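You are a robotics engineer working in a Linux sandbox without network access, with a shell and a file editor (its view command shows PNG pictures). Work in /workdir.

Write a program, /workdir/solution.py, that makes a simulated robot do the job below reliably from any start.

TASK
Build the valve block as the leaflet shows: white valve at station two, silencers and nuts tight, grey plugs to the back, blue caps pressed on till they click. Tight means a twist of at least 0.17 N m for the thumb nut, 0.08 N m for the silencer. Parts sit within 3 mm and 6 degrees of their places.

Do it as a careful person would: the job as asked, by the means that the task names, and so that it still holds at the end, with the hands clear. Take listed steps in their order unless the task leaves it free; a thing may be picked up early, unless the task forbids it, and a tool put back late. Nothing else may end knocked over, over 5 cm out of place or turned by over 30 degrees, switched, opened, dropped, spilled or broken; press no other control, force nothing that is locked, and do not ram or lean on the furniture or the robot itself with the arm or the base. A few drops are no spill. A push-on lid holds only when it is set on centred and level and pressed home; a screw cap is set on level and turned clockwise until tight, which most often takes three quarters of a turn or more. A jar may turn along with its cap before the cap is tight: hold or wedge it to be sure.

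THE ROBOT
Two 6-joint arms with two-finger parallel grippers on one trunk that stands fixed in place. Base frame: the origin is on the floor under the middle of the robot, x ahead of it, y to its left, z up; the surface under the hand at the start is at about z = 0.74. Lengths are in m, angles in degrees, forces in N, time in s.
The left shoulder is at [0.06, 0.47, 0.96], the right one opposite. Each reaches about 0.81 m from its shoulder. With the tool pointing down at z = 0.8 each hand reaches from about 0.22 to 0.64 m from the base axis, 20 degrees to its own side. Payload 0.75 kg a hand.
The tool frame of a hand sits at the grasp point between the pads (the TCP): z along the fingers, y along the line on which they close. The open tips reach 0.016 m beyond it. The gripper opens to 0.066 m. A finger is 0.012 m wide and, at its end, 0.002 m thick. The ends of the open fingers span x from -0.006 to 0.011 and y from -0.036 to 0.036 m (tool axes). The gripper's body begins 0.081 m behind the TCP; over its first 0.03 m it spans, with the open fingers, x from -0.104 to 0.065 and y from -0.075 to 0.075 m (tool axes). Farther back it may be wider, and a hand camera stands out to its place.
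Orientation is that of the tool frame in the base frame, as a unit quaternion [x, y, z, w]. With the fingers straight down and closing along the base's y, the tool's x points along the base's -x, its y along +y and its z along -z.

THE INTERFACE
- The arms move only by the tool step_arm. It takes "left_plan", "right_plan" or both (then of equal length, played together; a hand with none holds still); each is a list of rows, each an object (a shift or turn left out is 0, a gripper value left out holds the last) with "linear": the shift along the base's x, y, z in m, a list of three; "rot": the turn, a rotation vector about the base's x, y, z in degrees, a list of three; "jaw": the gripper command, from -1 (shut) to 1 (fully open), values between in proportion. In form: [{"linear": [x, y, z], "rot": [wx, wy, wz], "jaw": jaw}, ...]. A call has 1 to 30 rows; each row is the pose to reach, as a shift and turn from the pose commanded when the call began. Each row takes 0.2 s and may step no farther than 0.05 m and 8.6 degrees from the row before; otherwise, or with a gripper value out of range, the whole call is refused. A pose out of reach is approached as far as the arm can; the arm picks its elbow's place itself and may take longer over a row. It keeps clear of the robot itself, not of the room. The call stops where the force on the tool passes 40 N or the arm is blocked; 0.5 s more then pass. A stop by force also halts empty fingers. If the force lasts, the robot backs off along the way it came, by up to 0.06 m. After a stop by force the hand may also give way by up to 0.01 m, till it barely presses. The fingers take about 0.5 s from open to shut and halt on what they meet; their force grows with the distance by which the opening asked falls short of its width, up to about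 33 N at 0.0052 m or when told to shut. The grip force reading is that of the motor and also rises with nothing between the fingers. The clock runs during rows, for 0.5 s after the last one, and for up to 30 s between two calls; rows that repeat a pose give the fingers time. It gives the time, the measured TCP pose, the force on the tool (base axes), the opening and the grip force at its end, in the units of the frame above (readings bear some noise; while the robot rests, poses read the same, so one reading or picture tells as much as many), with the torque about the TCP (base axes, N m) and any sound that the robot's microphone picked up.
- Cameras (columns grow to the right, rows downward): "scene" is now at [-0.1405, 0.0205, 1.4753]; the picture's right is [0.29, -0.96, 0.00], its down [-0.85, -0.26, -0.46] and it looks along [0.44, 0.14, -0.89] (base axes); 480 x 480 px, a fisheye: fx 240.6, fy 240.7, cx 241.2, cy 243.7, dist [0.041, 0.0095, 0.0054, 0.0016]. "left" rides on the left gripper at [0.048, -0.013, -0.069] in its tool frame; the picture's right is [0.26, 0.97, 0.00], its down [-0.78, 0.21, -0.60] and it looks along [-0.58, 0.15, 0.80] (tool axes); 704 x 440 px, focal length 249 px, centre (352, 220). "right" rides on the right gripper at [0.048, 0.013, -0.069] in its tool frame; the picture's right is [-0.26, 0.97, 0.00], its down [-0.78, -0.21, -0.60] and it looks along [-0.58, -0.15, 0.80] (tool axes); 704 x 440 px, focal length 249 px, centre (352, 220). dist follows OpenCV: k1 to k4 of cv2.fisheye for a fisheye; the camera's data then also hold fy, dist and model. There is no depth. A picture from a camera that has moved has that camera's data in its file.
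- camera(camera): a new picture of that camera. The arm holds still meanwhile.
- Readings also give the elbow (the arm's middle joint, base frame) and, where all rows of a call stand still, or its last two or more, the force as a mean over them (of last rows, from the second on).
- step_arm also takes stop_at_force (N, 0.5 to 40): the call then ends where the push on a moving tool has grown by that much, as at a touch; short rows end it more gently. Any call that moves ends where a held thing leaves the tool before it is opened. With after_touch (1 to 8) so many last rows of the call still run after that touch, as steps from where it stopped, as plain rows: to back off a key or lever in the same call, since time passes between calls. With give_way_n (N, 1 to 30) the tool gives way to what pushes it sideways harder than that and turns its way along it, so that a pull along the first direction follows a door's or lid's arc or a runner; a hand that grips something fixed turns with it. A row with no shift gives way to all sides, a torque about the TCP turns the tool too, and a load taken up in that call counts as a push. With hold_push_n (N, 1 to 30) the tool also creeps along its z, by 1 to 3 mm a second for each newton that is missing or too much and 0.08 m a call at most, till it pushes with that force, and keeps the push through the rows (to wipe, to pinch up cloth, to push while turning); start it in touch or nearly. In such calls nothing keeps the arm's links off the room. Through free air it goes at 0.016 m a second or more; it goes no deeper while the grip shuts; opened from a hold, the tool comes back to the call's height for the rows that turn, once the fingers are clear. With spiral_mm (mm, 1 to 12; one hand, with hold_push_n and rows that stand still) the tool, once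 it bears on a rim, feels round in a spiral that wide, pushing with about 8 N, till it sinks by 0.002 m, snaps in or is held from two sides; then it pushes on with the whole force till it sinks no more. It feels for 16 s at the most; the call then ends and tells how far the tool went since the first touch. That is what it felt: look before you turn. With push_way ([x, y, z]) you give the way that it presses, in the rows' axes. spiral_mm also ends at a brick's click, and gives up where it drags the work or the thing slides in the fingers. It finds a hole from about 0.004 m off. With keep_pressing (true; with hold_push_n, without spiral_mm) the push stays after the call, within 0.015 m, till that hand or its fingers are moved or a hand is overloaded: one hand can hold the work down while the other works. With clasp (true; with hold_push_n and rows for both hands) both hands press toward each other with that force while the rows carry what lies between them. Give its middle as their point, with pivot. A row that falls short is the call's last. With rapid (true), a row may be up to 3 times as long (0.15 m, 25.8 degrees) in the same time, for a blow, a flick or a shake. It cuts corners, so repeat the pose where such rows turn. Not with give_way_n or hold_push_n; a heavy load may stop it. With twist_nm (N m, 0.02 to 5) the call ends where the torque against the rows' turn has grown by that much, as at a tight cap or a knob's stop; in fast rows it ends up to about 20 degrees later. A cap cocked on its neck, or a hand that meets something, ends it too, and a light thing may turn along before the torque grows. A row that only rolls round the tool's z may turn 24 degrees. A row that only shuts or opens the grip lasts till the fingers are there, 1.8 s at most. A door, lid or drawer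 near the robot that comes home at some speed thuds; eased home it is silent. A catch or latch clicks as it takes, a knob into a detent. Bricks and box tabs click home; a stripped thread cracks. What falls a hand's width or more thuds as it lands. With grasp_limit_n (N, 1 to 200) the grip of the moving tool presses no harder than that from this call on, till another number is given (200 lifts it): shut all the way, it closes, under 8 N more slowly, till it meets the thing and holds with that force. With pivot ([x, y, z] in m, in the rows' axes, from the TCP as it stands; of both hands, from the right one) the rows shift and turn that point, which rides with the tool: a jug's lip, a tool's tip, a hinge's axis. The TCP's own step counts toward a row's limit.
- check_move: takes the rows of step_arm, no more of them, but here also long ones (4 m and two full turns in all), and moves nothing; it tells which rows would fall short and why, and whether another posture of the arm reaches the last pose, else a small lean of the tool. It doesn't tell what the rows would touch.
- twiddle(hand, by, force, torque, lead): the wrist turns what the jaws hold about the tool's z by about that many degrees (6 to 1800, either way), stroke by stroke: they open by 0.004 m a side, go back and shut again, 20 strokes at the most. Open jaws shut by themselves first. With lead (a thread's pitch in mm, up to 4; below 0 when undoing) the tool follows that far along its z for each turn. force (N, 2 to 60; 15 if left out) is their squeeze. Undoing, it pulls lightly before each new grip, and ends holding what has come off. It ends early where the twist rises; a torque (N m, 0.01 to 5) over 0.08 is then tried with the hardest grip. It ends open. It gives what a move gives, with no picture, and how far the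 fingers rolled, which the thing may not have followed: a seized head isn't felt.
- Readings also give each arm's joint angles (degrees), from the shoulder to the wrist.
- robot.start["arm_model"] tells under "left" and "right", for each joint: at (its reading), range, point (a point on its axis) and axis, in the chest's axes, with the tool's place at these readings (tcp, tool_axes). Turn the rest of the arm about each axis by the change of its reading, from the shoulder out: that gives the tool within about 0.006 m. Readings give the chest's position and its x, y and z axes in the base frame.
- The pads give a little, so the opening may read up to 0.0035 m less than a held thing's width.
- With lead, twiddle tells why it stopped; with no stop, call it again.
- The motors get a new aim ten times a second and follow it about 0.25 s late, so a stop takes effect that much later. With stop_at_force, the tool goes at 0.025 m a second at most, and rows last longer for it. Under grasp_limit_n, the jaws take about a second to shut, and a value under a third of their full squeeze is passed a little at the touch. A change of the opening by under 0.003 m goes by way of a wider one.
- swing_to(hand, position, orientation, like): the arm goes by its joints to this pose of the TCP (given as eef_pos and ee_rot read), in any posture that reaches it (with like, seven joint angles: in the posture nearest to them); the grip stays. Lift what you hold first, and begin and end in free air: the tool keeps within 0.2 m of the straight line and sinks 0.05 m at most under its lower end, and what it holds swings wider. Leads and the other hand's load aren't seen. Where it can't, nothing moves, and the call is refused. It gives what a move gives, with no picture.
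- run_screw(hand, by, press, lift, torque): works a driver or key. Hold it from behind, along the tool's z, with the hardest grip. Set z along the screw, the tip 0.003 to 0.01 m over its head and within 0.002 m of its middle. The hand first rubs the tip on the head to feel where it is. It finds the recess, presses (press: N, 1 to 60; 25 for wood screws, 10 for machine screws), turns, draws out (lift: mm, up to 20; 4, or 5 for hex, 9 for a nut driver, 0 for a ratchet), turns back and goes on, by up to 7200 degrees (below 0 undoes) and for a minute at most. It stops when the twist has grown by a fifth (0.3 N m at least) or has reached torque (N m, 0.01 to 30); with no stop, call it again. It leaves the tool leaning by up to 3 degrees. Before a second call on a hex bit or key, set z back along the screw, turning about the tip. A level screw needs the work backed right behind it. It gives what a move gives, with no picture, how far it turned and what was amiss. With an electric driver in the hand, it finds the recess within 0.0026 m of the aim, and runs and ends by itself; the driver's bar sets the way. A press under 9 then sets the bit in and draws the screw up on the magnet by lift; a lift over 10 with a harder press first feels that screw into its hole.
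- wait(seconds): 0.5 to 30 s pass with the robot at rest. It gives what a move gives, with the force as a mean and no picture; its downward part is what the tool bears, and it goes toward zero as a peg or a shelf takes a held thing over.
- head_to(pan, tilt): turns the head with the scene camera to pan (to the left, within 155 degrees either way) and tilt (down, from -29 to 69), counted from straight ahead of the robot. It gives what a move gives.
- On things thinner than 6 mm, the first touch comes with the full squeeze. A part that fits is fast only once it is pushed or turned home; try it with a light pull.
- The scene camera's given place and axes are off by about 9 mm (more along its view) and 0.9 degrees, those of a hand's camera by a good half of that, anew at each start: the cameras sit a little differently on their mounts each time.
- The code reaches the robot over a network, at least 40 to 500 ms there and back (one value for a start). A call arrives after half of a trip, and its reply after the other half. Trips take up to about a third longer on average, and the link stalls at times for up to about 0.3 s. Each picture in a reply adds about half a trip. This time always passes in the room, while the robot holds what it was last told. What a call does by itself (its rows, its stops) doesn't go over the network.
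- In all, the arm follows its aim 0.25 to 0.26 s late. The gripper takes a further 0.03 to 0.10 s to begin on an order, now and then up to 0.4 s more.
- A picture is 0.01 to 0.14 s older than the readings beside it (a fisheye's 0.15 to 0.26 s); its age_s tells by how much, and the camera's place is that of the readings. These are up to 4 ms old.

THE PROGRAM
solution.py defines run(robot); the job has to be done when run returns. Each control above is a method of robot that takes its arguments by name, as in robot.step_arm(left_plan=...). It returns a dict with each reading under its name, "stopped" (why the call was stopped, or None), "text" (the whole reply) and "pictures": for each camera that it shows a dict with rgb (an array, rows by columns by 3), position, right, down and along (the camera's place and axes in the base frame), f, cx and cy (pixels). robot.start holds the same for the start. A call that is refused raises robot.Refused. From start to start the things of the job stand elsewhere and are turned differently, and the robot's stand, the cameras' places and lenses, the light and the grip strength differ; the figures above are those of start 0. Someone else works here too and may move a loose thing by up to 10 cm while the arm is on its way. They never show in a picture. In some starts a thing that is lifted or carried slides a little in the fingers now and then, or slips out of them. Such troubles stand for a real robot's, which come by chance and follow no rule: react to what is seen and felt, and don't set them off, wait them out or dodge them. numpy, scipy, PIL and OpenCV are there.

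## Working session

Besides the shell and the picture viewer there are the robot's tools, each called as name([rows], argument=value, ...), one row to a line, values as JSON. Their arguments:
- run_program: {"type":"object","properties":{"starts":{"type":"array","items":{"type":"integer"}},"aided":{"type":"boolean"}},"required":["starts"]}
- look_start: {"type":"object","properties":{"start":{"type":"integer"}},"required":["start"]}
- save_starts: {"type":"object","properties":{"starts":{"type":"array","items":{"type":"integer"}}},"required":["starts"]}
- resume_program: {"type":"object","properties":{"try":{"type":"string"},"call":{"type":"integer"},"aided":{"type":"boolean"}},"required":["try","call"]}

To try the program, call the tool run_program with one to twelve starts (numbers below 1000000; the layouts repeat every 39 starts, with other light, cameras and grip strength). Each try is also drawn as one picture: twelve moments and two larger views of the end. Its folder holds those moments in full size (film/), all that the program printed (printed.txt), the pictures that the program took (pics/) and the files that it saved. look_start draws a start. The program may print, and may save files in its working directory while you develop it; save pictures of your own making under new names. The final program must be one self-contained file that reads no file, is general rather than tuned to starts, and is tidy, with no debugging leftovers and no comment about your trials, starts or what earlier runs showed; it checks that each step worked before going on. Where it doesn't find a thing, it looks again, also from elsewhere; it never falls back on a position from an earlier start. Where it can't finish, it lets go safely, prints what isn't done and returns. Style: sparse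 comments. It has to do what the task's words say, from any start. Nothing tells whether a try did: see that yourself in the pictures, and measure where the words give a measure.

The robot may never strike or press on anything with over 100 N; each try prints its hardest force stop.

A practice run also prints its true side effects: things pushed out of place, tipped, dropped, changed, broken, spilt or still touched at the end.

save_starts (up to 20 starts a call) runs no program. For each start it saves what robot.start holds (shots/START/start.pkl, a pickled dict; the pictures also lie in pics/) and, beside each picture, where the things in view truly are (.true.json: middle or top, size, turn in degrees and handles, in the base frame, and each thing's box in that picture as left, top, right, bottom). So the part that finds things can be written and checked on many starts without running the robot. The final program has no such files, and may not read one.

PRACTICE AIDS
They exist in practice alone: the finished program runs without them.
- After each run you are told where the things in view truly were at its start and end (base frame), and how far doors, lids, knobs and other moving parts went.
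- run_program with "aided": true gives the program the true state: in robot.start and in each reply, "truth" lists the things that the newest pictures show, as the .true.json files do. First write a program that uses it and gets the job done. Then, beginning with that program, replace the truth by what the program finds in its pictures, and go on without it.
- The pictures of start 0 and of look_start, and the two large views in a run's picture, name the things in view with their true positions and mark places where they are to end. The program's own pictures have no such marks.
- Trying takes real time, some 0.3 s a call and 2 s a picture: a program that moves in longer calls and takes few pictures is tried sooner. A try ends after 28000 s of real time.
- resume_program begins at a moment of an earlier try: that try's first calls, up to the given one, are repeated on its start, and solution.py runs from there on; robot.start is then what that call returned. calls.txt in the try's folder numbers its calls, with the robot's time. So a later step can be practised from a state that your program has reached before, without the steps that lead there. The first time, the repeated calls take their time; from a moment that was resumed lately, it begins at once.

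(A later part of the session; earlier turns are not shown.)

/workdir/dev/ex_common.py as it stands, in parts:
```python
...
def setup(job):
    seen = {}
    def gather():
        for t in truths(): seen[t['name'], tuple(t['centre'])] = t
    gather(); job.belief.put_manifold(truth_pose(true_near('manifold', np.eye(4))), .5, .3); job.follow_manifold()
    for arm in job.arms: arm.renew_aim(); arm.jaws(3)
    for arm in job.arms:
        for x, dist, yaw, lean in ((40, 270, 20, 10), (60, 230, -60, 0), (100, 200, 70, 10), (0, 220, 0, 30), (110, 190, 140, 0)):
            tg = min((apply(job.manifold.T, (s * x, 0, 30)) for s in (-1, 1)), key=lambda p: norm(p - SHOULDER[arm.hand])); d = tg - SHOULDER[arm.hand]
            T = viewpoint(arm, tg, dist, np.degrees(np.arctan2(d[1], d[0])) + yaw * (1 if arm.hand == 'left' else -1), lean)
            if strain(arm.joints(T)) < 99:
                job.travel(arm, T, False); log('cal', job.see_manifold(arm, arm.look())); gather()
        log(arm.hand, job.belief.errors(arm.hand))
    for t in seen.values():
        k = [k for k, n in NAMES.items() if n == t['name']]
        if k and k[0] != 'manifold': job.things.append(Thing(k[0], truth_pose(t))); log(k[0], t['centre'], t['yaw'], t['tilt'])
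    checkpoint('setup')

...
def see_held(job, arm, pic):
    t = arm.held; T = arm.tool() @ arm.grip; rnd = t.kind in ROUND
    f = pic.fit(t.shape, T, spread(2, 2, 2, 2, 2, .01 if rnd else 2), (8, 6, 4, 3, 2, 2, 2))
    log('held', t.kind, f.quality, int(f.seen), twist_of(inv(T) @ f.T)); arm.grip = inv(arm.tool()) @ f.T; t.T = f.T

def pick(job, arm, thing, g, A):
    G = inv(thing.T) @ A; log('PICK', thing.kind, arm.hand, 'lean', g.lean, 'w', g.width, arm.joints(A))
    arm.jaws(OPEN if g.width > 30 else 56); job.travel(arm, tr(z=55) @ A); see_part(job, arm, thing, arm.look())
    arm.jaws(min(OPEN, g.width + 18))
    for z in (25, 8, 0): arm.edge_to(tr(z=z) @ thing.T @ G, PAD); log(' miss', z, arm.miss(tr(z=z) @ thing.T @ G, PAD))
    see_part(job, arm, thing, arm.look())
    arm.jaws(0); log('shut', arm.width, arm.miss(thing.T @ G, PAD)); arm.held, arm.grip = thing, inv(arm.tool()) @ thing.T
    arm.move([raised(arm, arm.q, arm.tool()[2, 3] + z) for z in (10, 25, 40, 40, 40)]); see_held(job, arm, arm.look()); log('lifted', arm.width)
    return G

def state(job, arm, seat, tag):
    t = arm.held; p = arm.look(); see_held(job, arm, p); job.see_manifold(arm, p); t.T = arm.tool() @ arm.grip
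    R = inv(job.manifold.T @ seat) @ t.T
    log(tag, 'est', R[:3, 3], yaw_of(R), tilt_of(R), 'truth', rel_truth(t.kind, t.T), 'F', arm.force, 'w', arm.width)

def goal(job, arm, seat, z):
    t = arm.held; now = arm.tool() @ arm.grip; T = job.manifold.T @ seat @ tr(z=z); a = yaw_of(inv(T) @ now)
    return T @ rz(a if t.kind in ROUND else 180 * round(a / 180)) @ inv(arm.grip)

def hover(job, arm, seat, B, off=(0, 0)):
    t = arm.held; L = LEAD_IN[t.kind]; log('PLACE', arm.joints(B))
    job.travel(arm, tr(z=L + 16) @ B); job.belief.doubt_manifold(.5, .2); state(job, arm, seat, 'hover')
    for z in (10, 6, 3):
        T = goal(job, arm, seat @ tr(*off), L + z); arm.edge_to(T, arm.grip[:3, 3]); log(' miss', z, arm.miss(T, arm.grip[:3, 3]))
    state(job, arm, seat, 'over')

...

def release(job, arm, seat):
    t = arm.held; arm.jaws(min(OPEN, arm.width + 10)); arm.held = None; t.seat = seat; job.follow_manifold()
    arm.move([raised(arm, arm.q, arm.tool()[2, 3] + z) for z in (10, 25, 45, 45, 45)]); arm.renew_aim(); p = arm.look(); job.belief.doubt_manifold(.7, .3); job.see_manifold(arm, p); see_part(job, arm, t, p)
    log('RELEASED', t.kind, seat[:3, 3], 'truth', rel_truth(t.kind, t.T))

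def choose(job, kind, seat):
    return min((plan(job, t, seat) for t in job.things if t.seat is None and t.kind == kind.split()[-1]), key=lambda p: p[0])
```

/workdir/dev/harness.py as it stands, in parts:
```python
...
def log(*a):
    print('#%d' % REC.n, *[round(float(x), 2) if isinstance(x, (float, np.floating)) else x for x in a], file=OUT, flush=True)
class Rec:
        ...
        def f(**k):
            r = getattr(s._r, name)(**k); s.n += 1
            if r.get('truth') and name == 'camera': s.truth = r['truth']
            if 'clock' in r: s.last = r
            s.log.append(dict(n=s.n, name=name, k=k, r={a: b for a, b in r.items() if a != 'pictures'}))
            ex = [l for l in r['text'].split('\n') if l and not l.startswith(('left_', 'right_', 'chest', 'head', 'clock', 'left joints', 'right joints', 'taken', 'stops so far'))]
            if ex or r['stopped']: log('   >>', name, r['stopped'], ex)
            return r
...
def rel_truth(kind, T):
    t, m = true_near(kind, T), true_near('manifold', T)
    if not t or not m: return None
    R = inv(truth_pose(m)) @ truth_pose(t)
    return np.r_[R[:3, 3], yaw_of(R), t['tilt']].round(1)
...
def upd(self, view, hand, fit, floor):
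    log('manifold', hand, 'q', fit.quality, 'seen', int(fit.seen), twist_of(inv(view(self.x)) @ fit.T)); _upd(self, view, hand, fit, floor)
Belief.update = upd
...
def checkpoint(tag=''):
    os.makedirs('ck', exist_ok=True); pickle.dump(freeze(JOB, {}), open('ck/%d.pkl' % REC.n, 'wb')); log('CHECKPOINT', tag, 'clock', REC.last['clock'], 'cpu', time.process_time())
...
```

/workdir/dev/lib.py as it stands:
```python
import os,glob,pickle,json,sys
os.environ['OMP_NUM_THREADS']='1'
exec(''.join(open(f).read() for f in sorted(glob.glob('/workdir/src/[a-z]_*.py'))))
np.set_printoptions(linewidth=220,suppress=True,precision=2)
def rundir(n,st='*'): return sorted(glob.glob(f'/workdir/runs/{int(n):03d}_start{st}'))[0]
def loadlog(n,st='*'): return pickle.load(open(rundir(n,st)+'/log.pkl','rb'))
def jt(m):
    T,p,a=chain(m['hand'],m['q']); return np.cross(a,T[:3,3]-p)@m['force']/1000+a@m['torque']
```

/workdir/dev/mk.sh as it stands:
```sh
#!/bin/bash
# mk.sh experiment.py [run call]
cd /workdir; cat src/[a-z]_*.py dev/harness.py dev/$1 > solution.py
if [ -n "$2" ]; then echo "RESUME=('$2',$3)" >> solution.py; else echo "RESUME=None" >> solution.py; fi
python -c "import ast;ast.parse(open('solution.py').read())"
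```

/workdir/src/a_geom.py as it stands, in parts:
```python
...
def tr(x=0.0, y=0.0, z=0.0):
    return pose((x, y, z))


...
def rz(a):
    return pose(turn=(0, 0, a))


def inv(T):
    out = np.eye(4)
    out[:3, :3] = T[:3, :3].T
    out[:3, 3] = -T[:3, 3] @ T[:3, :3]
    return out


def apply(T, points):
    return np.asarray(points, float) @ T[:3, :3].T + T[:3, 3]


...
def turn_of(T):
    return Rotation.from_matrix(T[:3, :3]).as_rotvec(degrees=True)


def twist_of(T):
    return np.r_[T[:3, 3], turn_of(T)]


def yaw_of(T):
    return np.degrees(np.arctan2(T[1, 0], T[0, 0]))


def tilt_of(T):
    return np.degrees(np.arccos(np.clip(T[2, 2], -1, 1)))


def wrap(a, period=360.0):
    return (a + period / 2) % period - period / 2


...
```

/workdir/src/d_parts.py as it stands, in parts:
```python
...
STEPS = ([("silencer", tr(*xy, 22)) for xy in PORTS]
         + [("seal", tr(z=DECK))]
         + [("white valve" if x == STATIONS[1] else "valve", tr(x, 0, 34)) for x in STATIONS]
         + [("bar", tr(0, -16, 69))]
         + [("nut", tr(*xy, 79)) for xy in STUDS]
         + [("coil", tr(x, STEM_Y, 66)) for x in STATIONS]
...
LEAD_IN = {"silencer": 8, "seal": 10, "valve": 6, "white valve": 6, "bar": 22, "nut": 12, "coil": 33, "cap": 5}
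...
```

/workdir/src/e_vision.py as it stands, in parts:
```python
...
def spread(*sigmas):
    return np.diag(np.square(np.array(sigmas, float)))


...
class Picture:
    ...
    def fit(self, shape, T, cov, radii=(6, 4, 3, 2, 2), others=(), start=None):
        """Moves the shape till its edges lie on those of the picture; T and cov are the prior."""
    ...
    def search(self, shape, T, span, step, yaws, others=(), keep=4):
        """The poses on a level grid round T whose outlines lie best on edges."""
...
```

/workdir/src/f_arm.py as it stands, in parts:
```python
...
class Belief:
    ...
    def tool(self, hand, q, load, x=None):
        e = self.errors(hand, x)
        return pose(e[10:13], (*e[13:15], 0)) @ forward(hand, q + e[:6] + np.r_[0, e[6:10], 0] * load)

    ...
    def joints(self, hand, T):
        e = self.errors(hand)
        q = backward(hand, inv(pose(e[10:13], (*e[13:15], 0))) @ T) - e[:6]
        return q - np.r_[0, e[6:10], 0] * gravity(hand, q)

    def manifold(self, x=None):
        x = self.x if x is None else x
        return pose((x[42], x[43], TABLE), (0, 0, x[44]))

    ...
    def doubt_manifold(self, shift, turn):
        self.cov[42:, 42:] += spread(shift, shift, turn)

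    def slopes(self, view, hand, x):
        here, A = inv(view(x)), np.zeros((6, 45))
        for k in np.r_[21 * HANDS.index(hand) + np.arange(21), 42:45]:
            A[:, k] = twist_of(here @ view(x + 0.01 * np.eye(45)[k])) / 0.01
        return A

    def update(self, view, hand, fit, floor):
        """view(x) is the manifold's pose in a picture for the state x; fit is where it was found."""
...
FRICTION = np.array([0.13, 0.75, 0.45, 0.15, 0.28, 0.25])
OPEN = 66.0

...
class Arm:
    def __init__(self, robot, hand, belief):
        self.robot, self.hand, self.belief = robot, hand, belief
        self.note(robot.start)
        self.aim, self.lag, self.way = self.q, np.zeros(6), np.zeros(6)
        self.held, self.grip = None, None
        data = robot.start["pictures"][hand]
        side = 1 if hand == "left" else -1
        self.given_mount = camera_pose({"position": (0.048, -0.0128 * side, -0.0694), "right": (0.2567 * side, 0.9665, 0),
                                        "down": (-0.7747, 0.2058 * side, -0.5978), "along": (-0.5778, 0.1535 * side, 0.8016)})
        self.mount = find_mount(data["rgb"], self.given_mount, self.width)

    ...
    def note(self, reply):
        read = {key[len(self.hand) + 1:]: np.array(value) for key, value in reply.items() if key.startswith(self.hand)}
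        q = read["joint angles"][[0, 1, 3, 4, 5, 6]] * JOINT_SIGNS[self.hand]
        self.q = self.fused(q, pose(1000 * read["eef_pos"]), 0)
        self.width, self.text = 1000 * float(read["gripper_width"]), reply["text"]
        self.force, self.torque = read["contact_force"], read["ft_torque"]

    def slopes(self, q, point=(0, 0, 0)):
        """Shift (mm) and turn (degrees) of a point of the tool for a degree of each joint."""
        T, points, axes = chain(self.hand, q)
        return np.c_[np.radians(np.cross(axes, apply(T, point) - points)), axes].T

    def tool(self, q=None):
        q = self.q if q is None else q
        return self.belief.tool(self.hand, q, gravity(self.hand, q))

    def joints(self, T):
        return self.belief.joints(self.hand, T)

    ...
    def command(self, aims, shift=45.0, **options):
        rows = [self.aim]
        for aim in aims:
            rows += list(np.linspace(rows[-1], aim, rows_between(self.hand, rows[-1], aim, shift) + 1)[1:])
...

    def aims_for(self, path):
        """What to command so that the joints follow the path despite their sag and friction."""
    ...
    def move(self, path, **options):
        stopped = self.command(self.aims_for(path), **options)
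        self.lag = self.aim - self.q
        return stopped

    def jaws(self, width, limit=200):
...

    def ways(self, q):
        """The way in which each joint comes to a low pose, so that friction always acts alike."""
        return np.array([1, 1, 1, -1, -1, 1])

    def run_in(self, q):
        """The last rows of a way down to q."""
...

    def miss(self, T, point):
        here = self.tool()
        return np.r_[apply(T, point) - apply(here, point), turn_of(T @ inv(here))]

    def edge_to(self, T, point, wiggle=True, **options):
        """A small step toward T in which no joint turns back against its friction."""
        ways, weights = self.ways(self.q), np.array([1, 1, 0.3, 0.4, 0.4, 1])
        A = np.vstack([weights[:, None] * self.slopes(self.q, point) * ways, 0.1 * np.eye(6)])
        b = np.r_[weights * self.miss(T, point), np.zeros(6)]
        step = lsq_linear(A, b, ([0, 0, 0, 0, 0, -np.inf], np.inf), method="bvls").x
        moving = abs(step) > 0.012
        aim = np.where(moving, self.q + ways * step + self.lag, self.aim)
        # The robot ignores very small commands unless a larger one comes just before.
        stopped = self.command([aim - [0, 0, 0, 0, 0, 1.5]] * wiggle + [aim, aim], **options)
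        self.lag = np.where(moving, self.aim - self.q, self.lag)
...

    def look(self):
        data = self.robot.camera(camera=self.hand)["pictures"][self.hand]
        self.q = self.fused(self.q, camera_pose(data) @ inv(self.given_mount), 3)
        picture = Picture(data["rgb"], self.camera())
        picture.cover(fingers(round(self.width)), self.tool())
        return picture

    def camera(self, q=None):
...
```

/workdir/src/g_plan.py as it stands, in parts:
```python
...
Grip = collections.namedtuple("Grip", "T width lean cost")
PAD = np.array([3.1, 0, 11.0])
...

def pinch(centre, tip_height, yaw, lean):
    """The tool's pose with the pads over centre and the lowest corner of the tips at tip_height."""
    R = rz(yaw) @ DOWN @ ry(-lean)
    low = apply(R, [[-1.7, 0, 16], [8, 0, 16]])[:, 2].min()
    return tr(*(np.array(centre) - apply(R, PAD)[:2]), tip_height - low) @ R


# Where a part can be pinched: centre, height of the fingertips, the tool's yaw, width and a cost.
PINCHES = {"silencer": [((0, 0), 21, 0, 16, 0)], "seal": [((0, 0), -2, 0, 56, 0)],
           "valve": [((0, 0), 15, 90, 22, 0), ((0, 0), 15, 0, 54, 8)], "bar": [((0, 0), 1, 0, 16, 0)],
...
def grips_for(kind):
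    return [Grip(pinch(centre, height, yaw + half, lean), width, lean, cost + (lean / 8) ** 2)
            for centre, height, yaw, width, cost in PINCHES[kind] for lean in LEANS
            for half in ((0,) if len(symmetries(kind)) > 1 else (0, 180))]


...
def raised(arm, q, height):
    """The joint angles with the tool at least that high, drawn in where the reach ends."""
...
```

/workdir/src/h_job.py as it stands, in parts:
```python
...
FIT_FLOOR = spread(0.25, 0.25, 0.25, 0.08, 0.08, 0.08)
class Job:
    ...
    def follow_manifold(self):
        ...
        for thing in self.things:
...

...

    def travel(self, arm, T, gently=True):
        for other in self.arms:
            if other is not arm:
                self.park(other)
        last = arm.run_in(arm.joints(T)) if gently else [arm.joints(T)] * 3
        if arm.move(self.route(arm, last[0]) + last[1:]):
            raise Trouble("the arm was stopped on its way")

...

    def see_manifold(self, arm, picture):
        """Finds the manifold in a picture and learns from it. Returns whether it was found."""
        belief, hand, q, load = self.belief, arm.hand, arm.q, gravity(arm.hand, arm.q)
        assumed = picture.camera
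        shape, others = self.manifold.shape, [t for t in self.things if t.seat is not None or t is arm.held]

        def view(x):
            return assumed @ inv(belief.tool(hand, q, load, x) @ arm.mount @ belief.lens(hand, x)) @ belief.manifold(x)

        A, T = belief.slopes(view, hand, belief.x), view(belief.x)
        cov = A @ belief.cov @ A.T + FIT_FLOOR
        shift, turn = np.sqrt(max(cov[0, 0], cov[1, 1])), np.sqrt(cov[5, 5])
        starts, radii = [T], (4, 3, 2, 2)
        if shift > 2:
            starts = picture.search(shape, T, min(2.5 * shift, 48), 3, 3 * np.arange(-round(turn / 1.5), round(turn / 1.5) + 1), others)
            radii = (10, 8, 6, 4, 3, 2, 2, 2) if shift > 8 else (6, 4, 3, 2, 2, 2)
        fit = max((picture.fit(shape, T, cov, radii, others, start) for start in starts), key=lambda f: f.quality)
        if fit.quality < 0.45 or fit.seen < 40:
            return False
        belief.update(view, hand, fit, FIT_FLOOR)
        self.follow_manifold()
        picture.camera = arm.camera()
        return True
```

```bash
cd /workdir/dev && python - <<'E'
s=open('../src/f_arm.py').read()
a=s.index("    def ways(self, q):"); b=s.index("    def look(self):")
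s=s[:a]+'''    def miss(self, T, point):
        here = self.tool()
        return np.r_[apply(T, point) - apply(here, point), turn_of(T @ inv(here))]

    def edge_to(self, T, point, **options):
        """A small step toward T in which no joint but the last turns back against its friction."""
        weights = np.array([1, 1, 0.5, 0.5, 0.5, 1])
        A = np.vstack([weights[:, None] * self.slopes(self.q, point) * np.sign(RUN_IN), 0.1 * np.eye(6)])
        miss = self.miss(T, point)
        wanted = miss - np.clip(0.5 * miss, -0.5, 0.5)
        step = lsq_linear(A, np.r_[weights * wanted, np.zeros(6)], ([0, 0, 0, 0, 0, -np.inf], np.inf), method="bvls").x
        return self.command([self.aim + np.sign(RUN_IN) * step] * 2, **options)

'''+s[b:]
s=s.replace("OPEN = 66.0","# Each joint comes to a low pose from the same side, so that its friction always acts alike.\nRUN_IN = np.array([0.6, 2.0, 1.4, -1.2, -3.0, 1.5])\nOPEN = 66.0")
s=s.replace("self.aim, self.lag, self.way = self.q, np.zeros(6), np.zeros(6)","self.aim, self.way = self.q, np.zeros(6)").replace('''        stopped = self.command(self.aims_for(path), **options)
        self.lag = self.aim - self.q
        return stopped
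''','''        return self.command(self.aims_for(path), **options)
''')
open('../src/f_arm.py','w').write(s)
s=open('../src/h_job.py').read()
s=s.replace("last = arm.run_in(arm.joints(T)) if gently else [arm.joints(T)] * 3","last = [arm.joints(T) - k * RUN_IN for k in (1, 0.5, 0.15, 0, 0)]").replace(", gently=True","")
open('../src/h_job.py','w').write(s)
s=open('ex_common.py').read()
s=s.replace("job.travel(arm, T, False)","job.travel(arm, T)")
a=s.index("def hover("); b=s.index("def release(")
s=s[:a]+'''def rel(job, arm, seat):
    R = inv(job.manifold.T @ seat) @ arm.tool() @ arm.grip
    return np.r_[R[:3, 3], wrap(yaw_of(R), 180), tilt_of(R)].round(1)

def hover(job, arm, seat, B, off=(0, 0)):
    t = arm.held; L = LEAD_IN[t.kind]
    if B is not None: job.travel(arm, tr(z=L + 18) @ B); job.belief.doubt_manifold(.5, .2); state(job, arm, seat, 'hover')
    else:
        q = arm.joints(goal(job, arm, seat @ tr(*off), L + 18))
        arm.move([raised(arm, arm.q, arm.tool(q)[2, 3] - 8)] * 2 + [q - k * RUN_IN for k in (1, 1, 0.5, 0.15, 0, 0)], shift=12)
    s = []
    for z in (14, 10, 6, 2):
        T = goal(job, arm, seat @ tr(*off), L + z); arm.edge_to(T, arm.grip[:3, 3]); s.append(rz(-arm.q[0])[:3,:3] @ arm.miss(T, arm.grip[:3, 3])[:3])
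    log(' miss', *np.round(s, 1))
    state(job, arm, seat, 'over')

def lower(job, arm, seat, dz, n):
    d = arm.joints(tr(z=-dz) @ arm.tool()) - arm.joints(arm.tool()); s = []
    for k in range(n):
        z = arm.tool()[2, 3]; arm.command([arm.aim + d, arm.aim + d]); s.append(np.r_[rel(job, arm, seat)[:3], arm.force[2]])
        if arm.force[2] > 9: break
    log('  down', *s)

'''+s[b:]
s=s.replace("    log('held', t.kind, f.quality, int(f.seen), twist_of(inv(T) @ f.T)); arm.grip","    if abs(twist_of(inv(T) @ f.T)).max() > .7: log('held', t.kind, f.quality, int(f.seen), twist_of(inv(T) @ f.T))\n    arm.grip")
s=s.replace("; log(' miss', z, arm.miss(tr(z=z) @ thing.T @ G, PAD))","")
open('ex_common.py','w').write(s)
s=open('harness.py').read()
s=s.replace("    log('manifold', hand, 'q', fit.quality, 'seen', int(fit.seen), twist_of(inv(view(self.x)) @ fit.T)); _upd","    d = twist_of(inv(view(self.x)) @ fit.T)\n    if abs(d).max() > .7: log('manifold', hand, 'q', fit.quality, 'seen', int(fit.seen), d)\n    _upd")
open('harness.py','w').write(s)
E
cat > ex1.py <<'E'
exec(open('/workdir/dev/ex_common.py').read())
def main(job):
    setup(job)
    for kind, seat in [STEPS[1]]:
        c, arm, g, A, B, thing = choose(job, kind, seat)
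        pick(job, arm, thing, g, A)
        for off in ((2.5, 0), (0, -1.7), (-1, 0), (0, 0)):
            hover(job, arm, seat, B, off); B = None; checkpoint('over'); lower(job, arm, seat, 4, 6)
        state(job, arm, seat, 'down'); checkpoint('down')
        for k in range(3):
            arm.note(REC.twiddle(hand=arm.hand, by=720, lead=1.0, torque=0.15)); log('tw', rel(job, arm, seat), arm.torque, arm.width, REC.last['clock']); arm.look(); log(rel_truth(kind, thing.T))
            if 'tight' in arm.text or 'twist' in arm.text: break
        release(job, arm, seat); checkpoint(kind)
E
./mk.sh ex1.py
```

```text
(no output)
```

run_program(starts=[8], aided=true)

```text
start 8: the program ran to its end; ended at 215 s after 80 calls; force stops 0; side effects: none; picture: runs/014_start8/film.png
truly, at the start (base frame, m): valve manifold middle [0.412, -0.042, 0.785], turned -92.0 degrees; seal plate middle [0.53, -0.37, 0.757], turned -86.0 degrees; clamp bar middle [0.46, -0.375, 0.76], turned -86.0 degrees; solenoid valve middle [0.498, 0.251, 0.772], turned 105.0 degrees; valve coil middle [0.485, 0.175, 0.754], turned -140.0 degrees; solenoid valve middle [0.526, 0.091, 0.772], turned 73.0 degrees; valve coil middle [0.414, 0.352, 0.754], turned 113.0 degrees; solenoid valve middle [0.351, 0.255, 0.772], turned 174.0 degrees; valve coil middle [0.277, 0.354, 0.754], turned 50.0 degrees; solenoid valve middle [0.594, 0.364, 0.772], turned 6.0 degrees; valve coil middle [0.662, 0.242, 0.754], turned -177.0 degrees; coil cap middle [0.293, 0.127, 0.746], turned -172.0 degrees; coil cap middle [0.247, -0.035, 0.746], turned 103.0 degrees; coil cap middle [0.27, -0.072, 0.746], turned 100.0 degrees; coil cap middle [0.306, -0.041, 0.746], turned 92.0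 degrees; thumb nut middle [0.299, -0.13, 0.747], turned -33.0 degrees
truly, at the end (base frame, m): valve manifold middle [0.411, -0.043, 0.785], turned -93.0 degrees; seal plate middle [0.53, -0.37, 0.757], turned -86.0 degrees; clamp bar middle [0.46, -0.375, 0.76], turned -86.0 degrees; solenoid valve middle [0.498, 0.251, 0.772], turned 105.0 degrees; valve coil middle [0.485, 0.175, 0.754], turned -140.0 degrees; solenoid valve middle [0.526, 0.091, 0.772], turned 73.0 degrees; valve coil middle [0.414, 0.352, 0.754], turned 113.0 degrees; solenoid valve middle [0.351, 0.255, 0.772], turned 174.0 degrees; valve coil middle [0.277, 0.354, 0.754], turned 50.0 degrees; solenoid valve middle [0.594, 0.364, 0.772], turned 6.0 degrees; valve coil middle [0.662, 0.242, 0.754], turned -177.0 degrees; coil cap middle [0.293, 0.127, 0.746], turned -172.0 degrees; coil cap middle [0.247, -0.035, 0.746], turned 103.0 degrees; coil cap middle [0.306, -0.041, 0.746], turned 92.0 degrees; silencer middle [0.398, -0.171, 0.778], turned 85.0 degrees; silencer holder middle [0.37, -0.288, 0.747], turned -120.0 degrees
```

```bash
cd /workdir; cat $(ls -d runs/* | tail -1)/out.txt | sed -n '/CHECKPOINT setup/,$p' | cut -c1-420
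```

```text
#26 CHECKPOINT setup clock 69.5 cpu 3.96
#26 PICK silencer right lean 0 w 16 [ 42.55  18.44 128.26  -5.45  34.78  -1.86]
#29 part silencer 0.61 100 [ 0.33  0.42  0.1  -0.01  0.01 -0.  ]
#34 part silencer 0.56 100 [ 0.03 -0.14  0.45 -0.01 -0.   -0.  ]
#35 shut 15.2 [-0.26 -0.21  0.79  0.36  0.16  0.06]
#37 lifted 15.2
#39 hover est [ 2.14 -0.86 27.49] -14.98 0.82 truth [136.8   7.8  49.  -14.    1. ] F [1.  0.9 3.6] w 15.2
#43  miss [-0.2 -1.  -0.4] [-0.7 -0.8 -0.4] [ 0.2 -0.3 -0.7] [-0.1 -0.4 -0.5]
#44 over est [ 2.46 -0.22 10.61] -15.21 1.3 truth [136.8   8.8  32.  -14.    1. ] F [2.3 1.8 3.5] w 15.2
#44 CHECKPOINT over clock 94.1 cpu 4.78
#46   down [2.4 0.2 8.6 4.1] [ 0.5 -0.2  5.6 12.8]
#51  miss [ 0.6  0.3 -0.5] [ 0.9 -0.3 -0.3] [ 1.  -0.3  1. ] [ 0.5 -0.2 -1.9]
#52 over est [ 0.26 -2.35 12.33] -15.54 0.69 truth [132.7  10.   33.  -13.    1. ] F [-2.4 -2.7  2.4] w 15.2
#52 CHECKPOINT over clock 105.0 cpu 4.91
#54   down [-0.5 -1.5  9.   6.4] [-1.4 -0.7  8.9 11.3]
#59  miss [2.4 0.7 0.9] [ 0.2 -1.6 -0.9] [-1.  -1.3 -1.1] [-1.3  0.2 -0.6]
#60 over est [-1.54  0.65 10.68] -15.69 0.92 truth [131.5  12.9  31.  -13.    0. ] F [0.2 0.2 3.8] w 15.2
#60 CHECKPOINT over clock 115.6 cpu 5.06
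#62   down [-1.5  1.   9.   8.6] [-2.6  2.3  9.1 12.9]
#67  miss [-0.5 -0.6 -0.5] [0.2 0.3 0. ] [ 0.4  0.3 -1. ] [ 0.2  0.5 -0.1]
#68 over est [ 0.31  0.16 10.21] -16.06 0.66 truth [133.6  12.   30.  -13.    2. ] F [2.  0.8 4. ] w 15.2
#68 CHECKPOINT over clock 126.4 cpu 5.2
#69   down [ 0.2  0.5  9.1 11.2]
#70 down est [0.24 0.27 9.16] -16.2 0.7 truth [133.6  12.   29.  -13.    2. ] F [ 2.1  1.8 11.2] w 15.2
#70 CHECKPOINT down clock 127.9 cpu 5.28
#71    >> twiddle the arm has no room for the strokes ['fingers rolled: 165.0', 'strokes: 5', 'stopped: the arm has no room for the strokes']
#71 tw [-6.8  4.8 13.3  8.1  4.5] [-0.01 -0.06  0.06] 15.2 163.6
#72 None
#73    >> twiddle the arm has no room for the strokes ['fingers rolled: 3.0', 'strokes: 3', 'stopped: the arm has no room for the strokes']
#73 tw [ -4.4   5.8  14.  -14.9   4. ] [ 0.05  0.1  -0.04] 15.2 194.2
#74 None
#75    >> twiddle the grip shut on nothing ['fingers rolled: 0.0', 'strokes: 0', 'stopped: the grip shut on nothing']
#75 tw [  2.3  -1.2  12.9 -15.    2. ] [-0.16  0.12 -0.03] 0.0 210.2
#76 [128.5  -6.3  30.  178.   91. ]
#80 manifold right q 0.85 seen 393 [ 0.42 -1.49  0.06  0.02  0.01 -0.61]
#80 part silencer 0.16 100 [-0.61  1.63  0.05 -0.01 -0.    0.  ]
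#80 RELEASED silencer [134.   8.  22.] truth [128.5  -6.3  30.  178.   91. ]
#80 CHECKPOINT silencer clock 214.4 cpu 5.52
```

```bash
cd /workdir/dev; python show.py 14 3 2 37 44 52 70 72 76 crop=220,30,480,270
```

```text
(no output)
```

View /tmp/a.png

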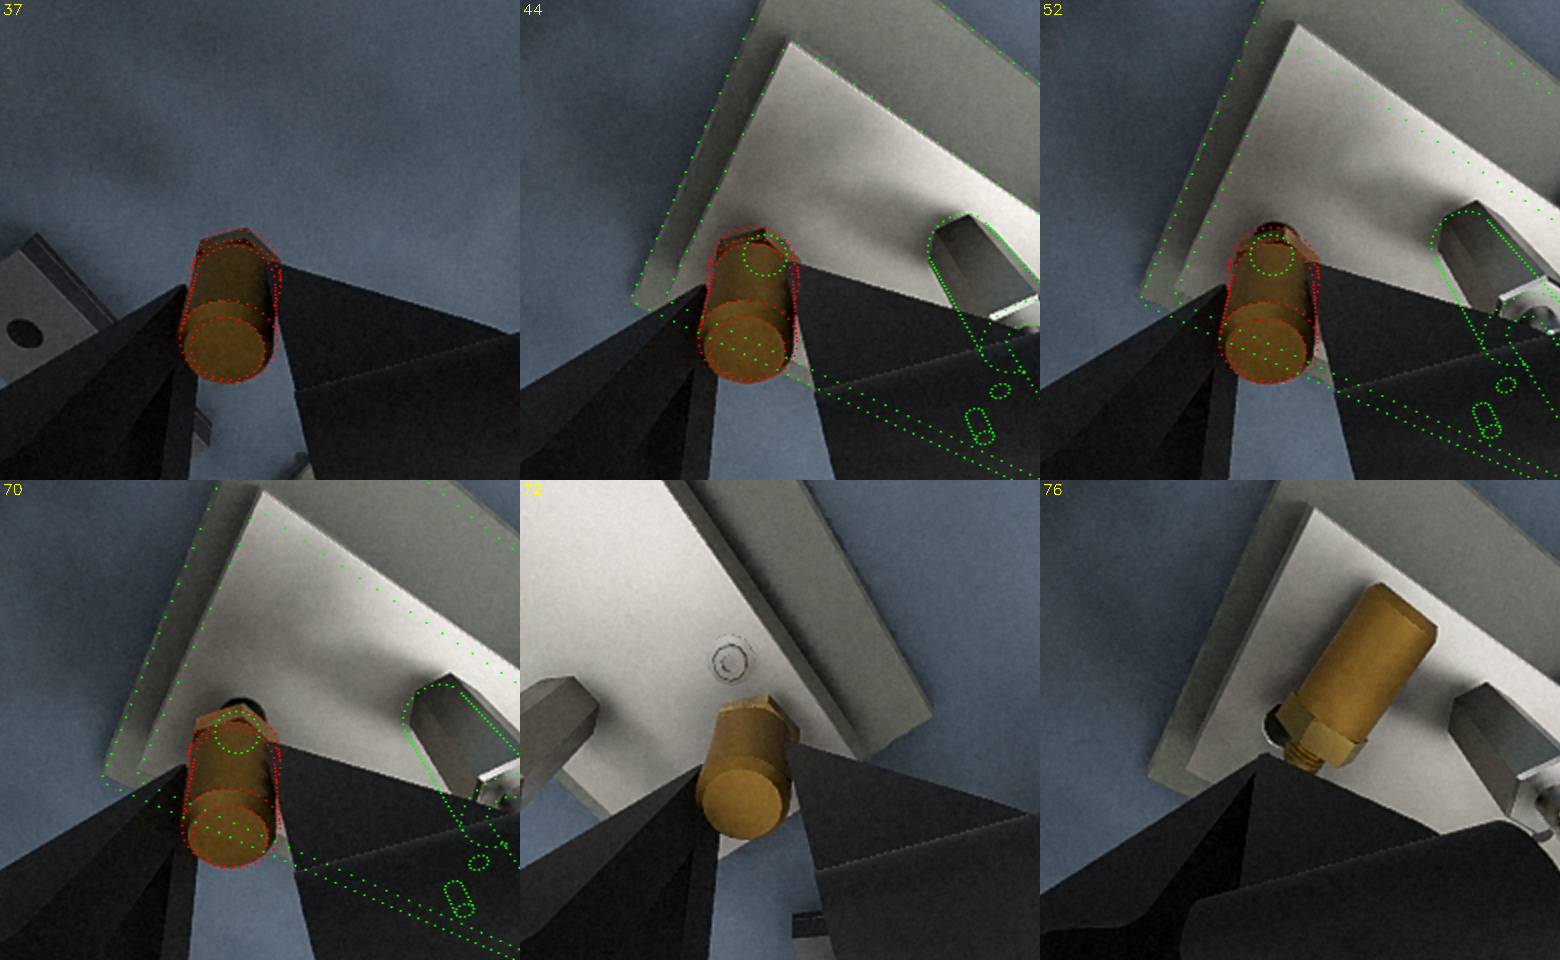

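```bash
cd /workdir/dev && python - <<'E'
s=open('../src/h_job.py').read()
a=s.index("        A, T = belief.slopes(view")
s=s[:a]+'''        A, T = belief.slopes(view, hand, belief.x), view(belief.x)
        cov = A @ belief.cov @ A.T + FIT_FLOOR
        fit = picture.fit(shape, T, cov, (4, 3, 2, 2), others)
        wide = cov + spread(reach, reach, 0, 0, 0, reach / 2)
        shift, turns = np.sqrt(max(wide[0, 0], wide[1, 1])), min(4, round(np.sqrt(wide[5, 5]) / 1.5))
        radii = (10, 8, 6, 4, 3, 2, 2, 2) if shift > 8 else (6, 4, 3, 2, 2, 2)
        starts = picture.search(shape, T, min(3 * round(shift), 48), 3, 3 * np.arange(-turns, turns + 1), others)
        moved = max((picture.fit(shape, T, wide, radii, others, start) for start in starts + [T]), key=lambda f: f.quality)
        if max(fit.quality, moved.quality) < 0.5 or moved.seen < 40:
            return False
        if moved.quality > fit.quality + 0.04:
            belief.doubt_manifold(reach, reach / 2)
            fit = moved
        belief.update(view, hand, fit, FIT_FLOOR)
        self.follow_manifold()
        picture.camera = arm.camera()
        return True
'''
s=s.replace("def see_manifold(self, arm, picture):","def see_manifold(self, arm, picture, reach=4):")
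open('../src/h_job.py','w').write(s)
s=open('../src/g_plan.py').read()
s=s.replace("def pinch(centre, tip_height, yaw, lean):","def pinch(centre, tip_height, yaw, lean, pad=PAD):").replace("apply(R, PAD)[:2]","apply(R, pad)[:2]").replace('"silencer": [((0, 0), 21,','"silencer": [((0, 0), 27,')
s=s.replace("    return [Grip(pinch(centre, height, yaw + half, lean),","    pad = PAD * [kind not in (\"silencer\", \"nut\"), 1, 1]\n    return [Grip(pinch(centre, height, yaw + half, lean, pad),")
open('../src/g_plan.py','w').write(s)
E
cat > ex1.py <<'E'
exec(open('/workdir/dev/ex_common.py').read())
def main(job):
    for kind, seat in [STEPS[1]]:
        c, arm, g, A, B, thing = choose(job, kind, seat)
        pick(job, arm, thing, g, A)
        hover(job, arm, seat, B); checkpoint('over'); lower(job, arm, seat, 4, 6)
        state(job, arm, seat, 'down'); checkpoint('down')
        for k in range(4):
            arm.note(REC.twiddle(hand=arm.hand, by=540, lead=1.0, torque=0.15)); log('tw', rel(job, arm, seat), arm.q, arm.torque, arm.width, REC.last['clock']); arm.look(); log(rel_truth(kind, thing.T))
            if 'tight' in arm.text or 'twist' in arm.text: break
        release(job, arm, seat); checkpoint(kind)
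E
./mk.sh ex1.py 014_start8 26
```

```text
(no output)
```

resume_program(try="014_start8", call=26, aided=true)

```text
start 8: the program ran to its end; ended at 327 s after 31 calls; force stops 0; side effects: none; picture: runs/015_start8/film.png
truly, at the start (base frame, m): valve manifold middle [0.412, -0.042, 0.785], turned -92.0 degrees; seal plate middle [0.53, -0.37, 0.757], turned -86.0 degrees; clamp bar middle [0.46, -0.375, 0.76], turned -86.0 degrees; solenoid valve middle [0.498, 0.251, 0.772], turned 105.0 degrees; valve coil middle [0.485, 0.175, 0.754], turned -140.0 degrees; solenoid valve middle [0.526, 0.091, 0.772], turned 73.0 degrees; valve coil middle [0.414, 0.352, 0.754], turned 113.0 degrees; solenoid valve middle [0.351, 0.255, 0.772], turned 174.0 degrees; valve coil middle [0.277, 0.354, 0.754], turned 50.0 degrees; solenoid valve middle [0.594, 0.364, 0.772], turned 6.0 degrees; valve coil middle [0.662, 0.242, 0.754], turned -177.0 degrees; coil cap middle [0.293, 0.127, 0.746], turned -172.0 degrees; coil cap middle [0.247, -0.035, 0.746], turned 103.0 degrees; coil cap middle [0.27, -0.072, 0.746], turned 100.0 degrees; coil cap middle [0.306, -0.041, 0.746], turned 92.0 degrees; thumb nut middle [0.299, -0.13, 0.747], turned -33.0 degrees
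truly, at the end (base frame, m): valve manifold middle [0.408, -0.045, 0.785], turned -94.0 degrees; seal plate middle [0.53, -0.37, 0.757], turned -86.0 degrees; clamp bar middle [0.46, -0.375, 0.76], turned -86.0 degrees; solenoid valve middle [0.498, 0.251, 0.772], turned 105.0 degrees; valve coil middle [0.485, 0.175, 0.754], turned -140.0 degrees; solenoid valve middle [0.526, 0.091, 0.772], turned 73.0 degrees; valve coil middle [0.414, 0.352, 0.754], turned 113.0 degrees; solenoid valve middle [0.351, 0.255, 0.772], turned 174.0 degrees; valve coil middle [0.277, 0.354, 0.754], turned 50.0 degrees; solenoid valve middle [0.594, 0.364, 0.772], turned 6.0 degrees; valve coil middle [0.662, 0.242, 0.754], turned -177.0 degrees; coil cap middle [0.293, 0.127, 0.746], turned -172.0 degrees; coil cap middle [0.247, -0.035, 0.746], turned 103.0 degrees; coil cap middle [0.27, -0.072, 0.746], turned 100.0 degrees; coil cap middle [0.306, -0.041, 0.746], turned 92.0 degrees; thumb nut middle [0.299, -0.13, 0.747], turned -33.0 degrees
```

```bash
cd /workdir; ls -d runs/* | tail -1; cat $(ls -d runs/* | tail -1)/out.txt | cut -c1-420
```

```text
runs/015_start8
#26 PICK silencer right lean 0 w 16 [ 42.53  17.03 128.87  -5.44  35.59  -1.88]
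#29 part silencer 0.65 100 [ 0.82 -0.14 -0.01 -0.01 -0.    0.  ]
#34 part silencer 0.55 100 [-0.27  0.44  0.47 -0.01  0.   -0.  ]
#35 shut 15.2 [ 0.67 -0.34  1.2   0.37 -0.08  0.32]
#37 lifted 15.2
#39 hover est [ 2.07  0.29 27.13] -14.94 0.88 truth [135.8   8.7  49.  -14.    1. ] F [1.5 2.2 2.8] w 15.2
#43  miss [ 0.1  0.6 -1. ] [ 0.3 -0.5  0.5] [ 0.2 -0.2 -0.6] [-0.4 -0.3 -1.1]
#44 over est [-0.49 -0.11 11.14] -14.65 1.09 truth [133.8   7.7  33.  -14.    1. ] F [0.9 1.2 3.1] w 15.2
#44 CHECKPOINT over clock 93.9 cpu 1.85
#46   down [-0.3  0.7  7.1  3.8] [ 0.3  0.9  5.3 13.6]
#47 down est [0.56 0.38 5.45] -14.84 1.83 truth [134.8   8.7  27.  -13.    0. ] F [ 3.   1.4 13.6] w 15.2
#47 CHECKPOINT down clock 96.8 cpu 2.13
#48    >> twiddle None ['fingers rolled: 331.0', 'strokes: 6']
#48 tw [  3.4   3.9 -13.7  12.2   2.5] [ 39.93  37.15  88.61  -4.79  56.92 148.  ] [-0.15  0.23 -0.02] 65.9 176.3
#49 [134.8   8.7  26.   23.    0. ]
#50    >> twiddle the force on the tool changed by as much as was asked; the commanded pose is now the measured one ['stopped: the force on the tool changed by as much as was asked; the commanded pose is now the measured one', 'fingers rolled: 92.0', 'strokes: 2']
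#50 tw [  5.6 -11.2   0.2  -9.1   4.3] [ 40.73  35.63  88.44  -4.29  61.62 169.8 ] [ 0.1  -0.19  0.09] 65.9 236.9
#51 None
#52    >> twiddle the twist at the wrist rose to the torque asked for ['fingers rolled: 77.0', 'strokes: 4', 'stopped: the twist at the wrist rose to the torque asked for']
#52 tw [10.8 -5.2 -8.  66.7  5.5] [39.51 36.37 88.93 -3.7  59.73 92.4 ] [ 0.15 -0.18  0.03] 65.9 321.3
#53 [133.7   8.3  25.  -98.    0. ]
#55    >> step_arm None ['right hand out of reach, approached as far as the arm can: row 12 (row 12: joint 6 at its end (1 is at the shoulder); short by 0.001 m and 4.0 degrees)']
#57 manifold right q 0.66 seen 225 [ 1.95 -4.03  0.42  0.05  0.01 -1.9 ]
#57 part silencer 0.34 100 [ 0.33 -2.77  0.33  0.02 -0.01 -0.  ]
#57 RELEASED silencer [134.   8.  22.] truth None
#57 CHECKPOINT silencer clock 326.7 cpu 2.66
```

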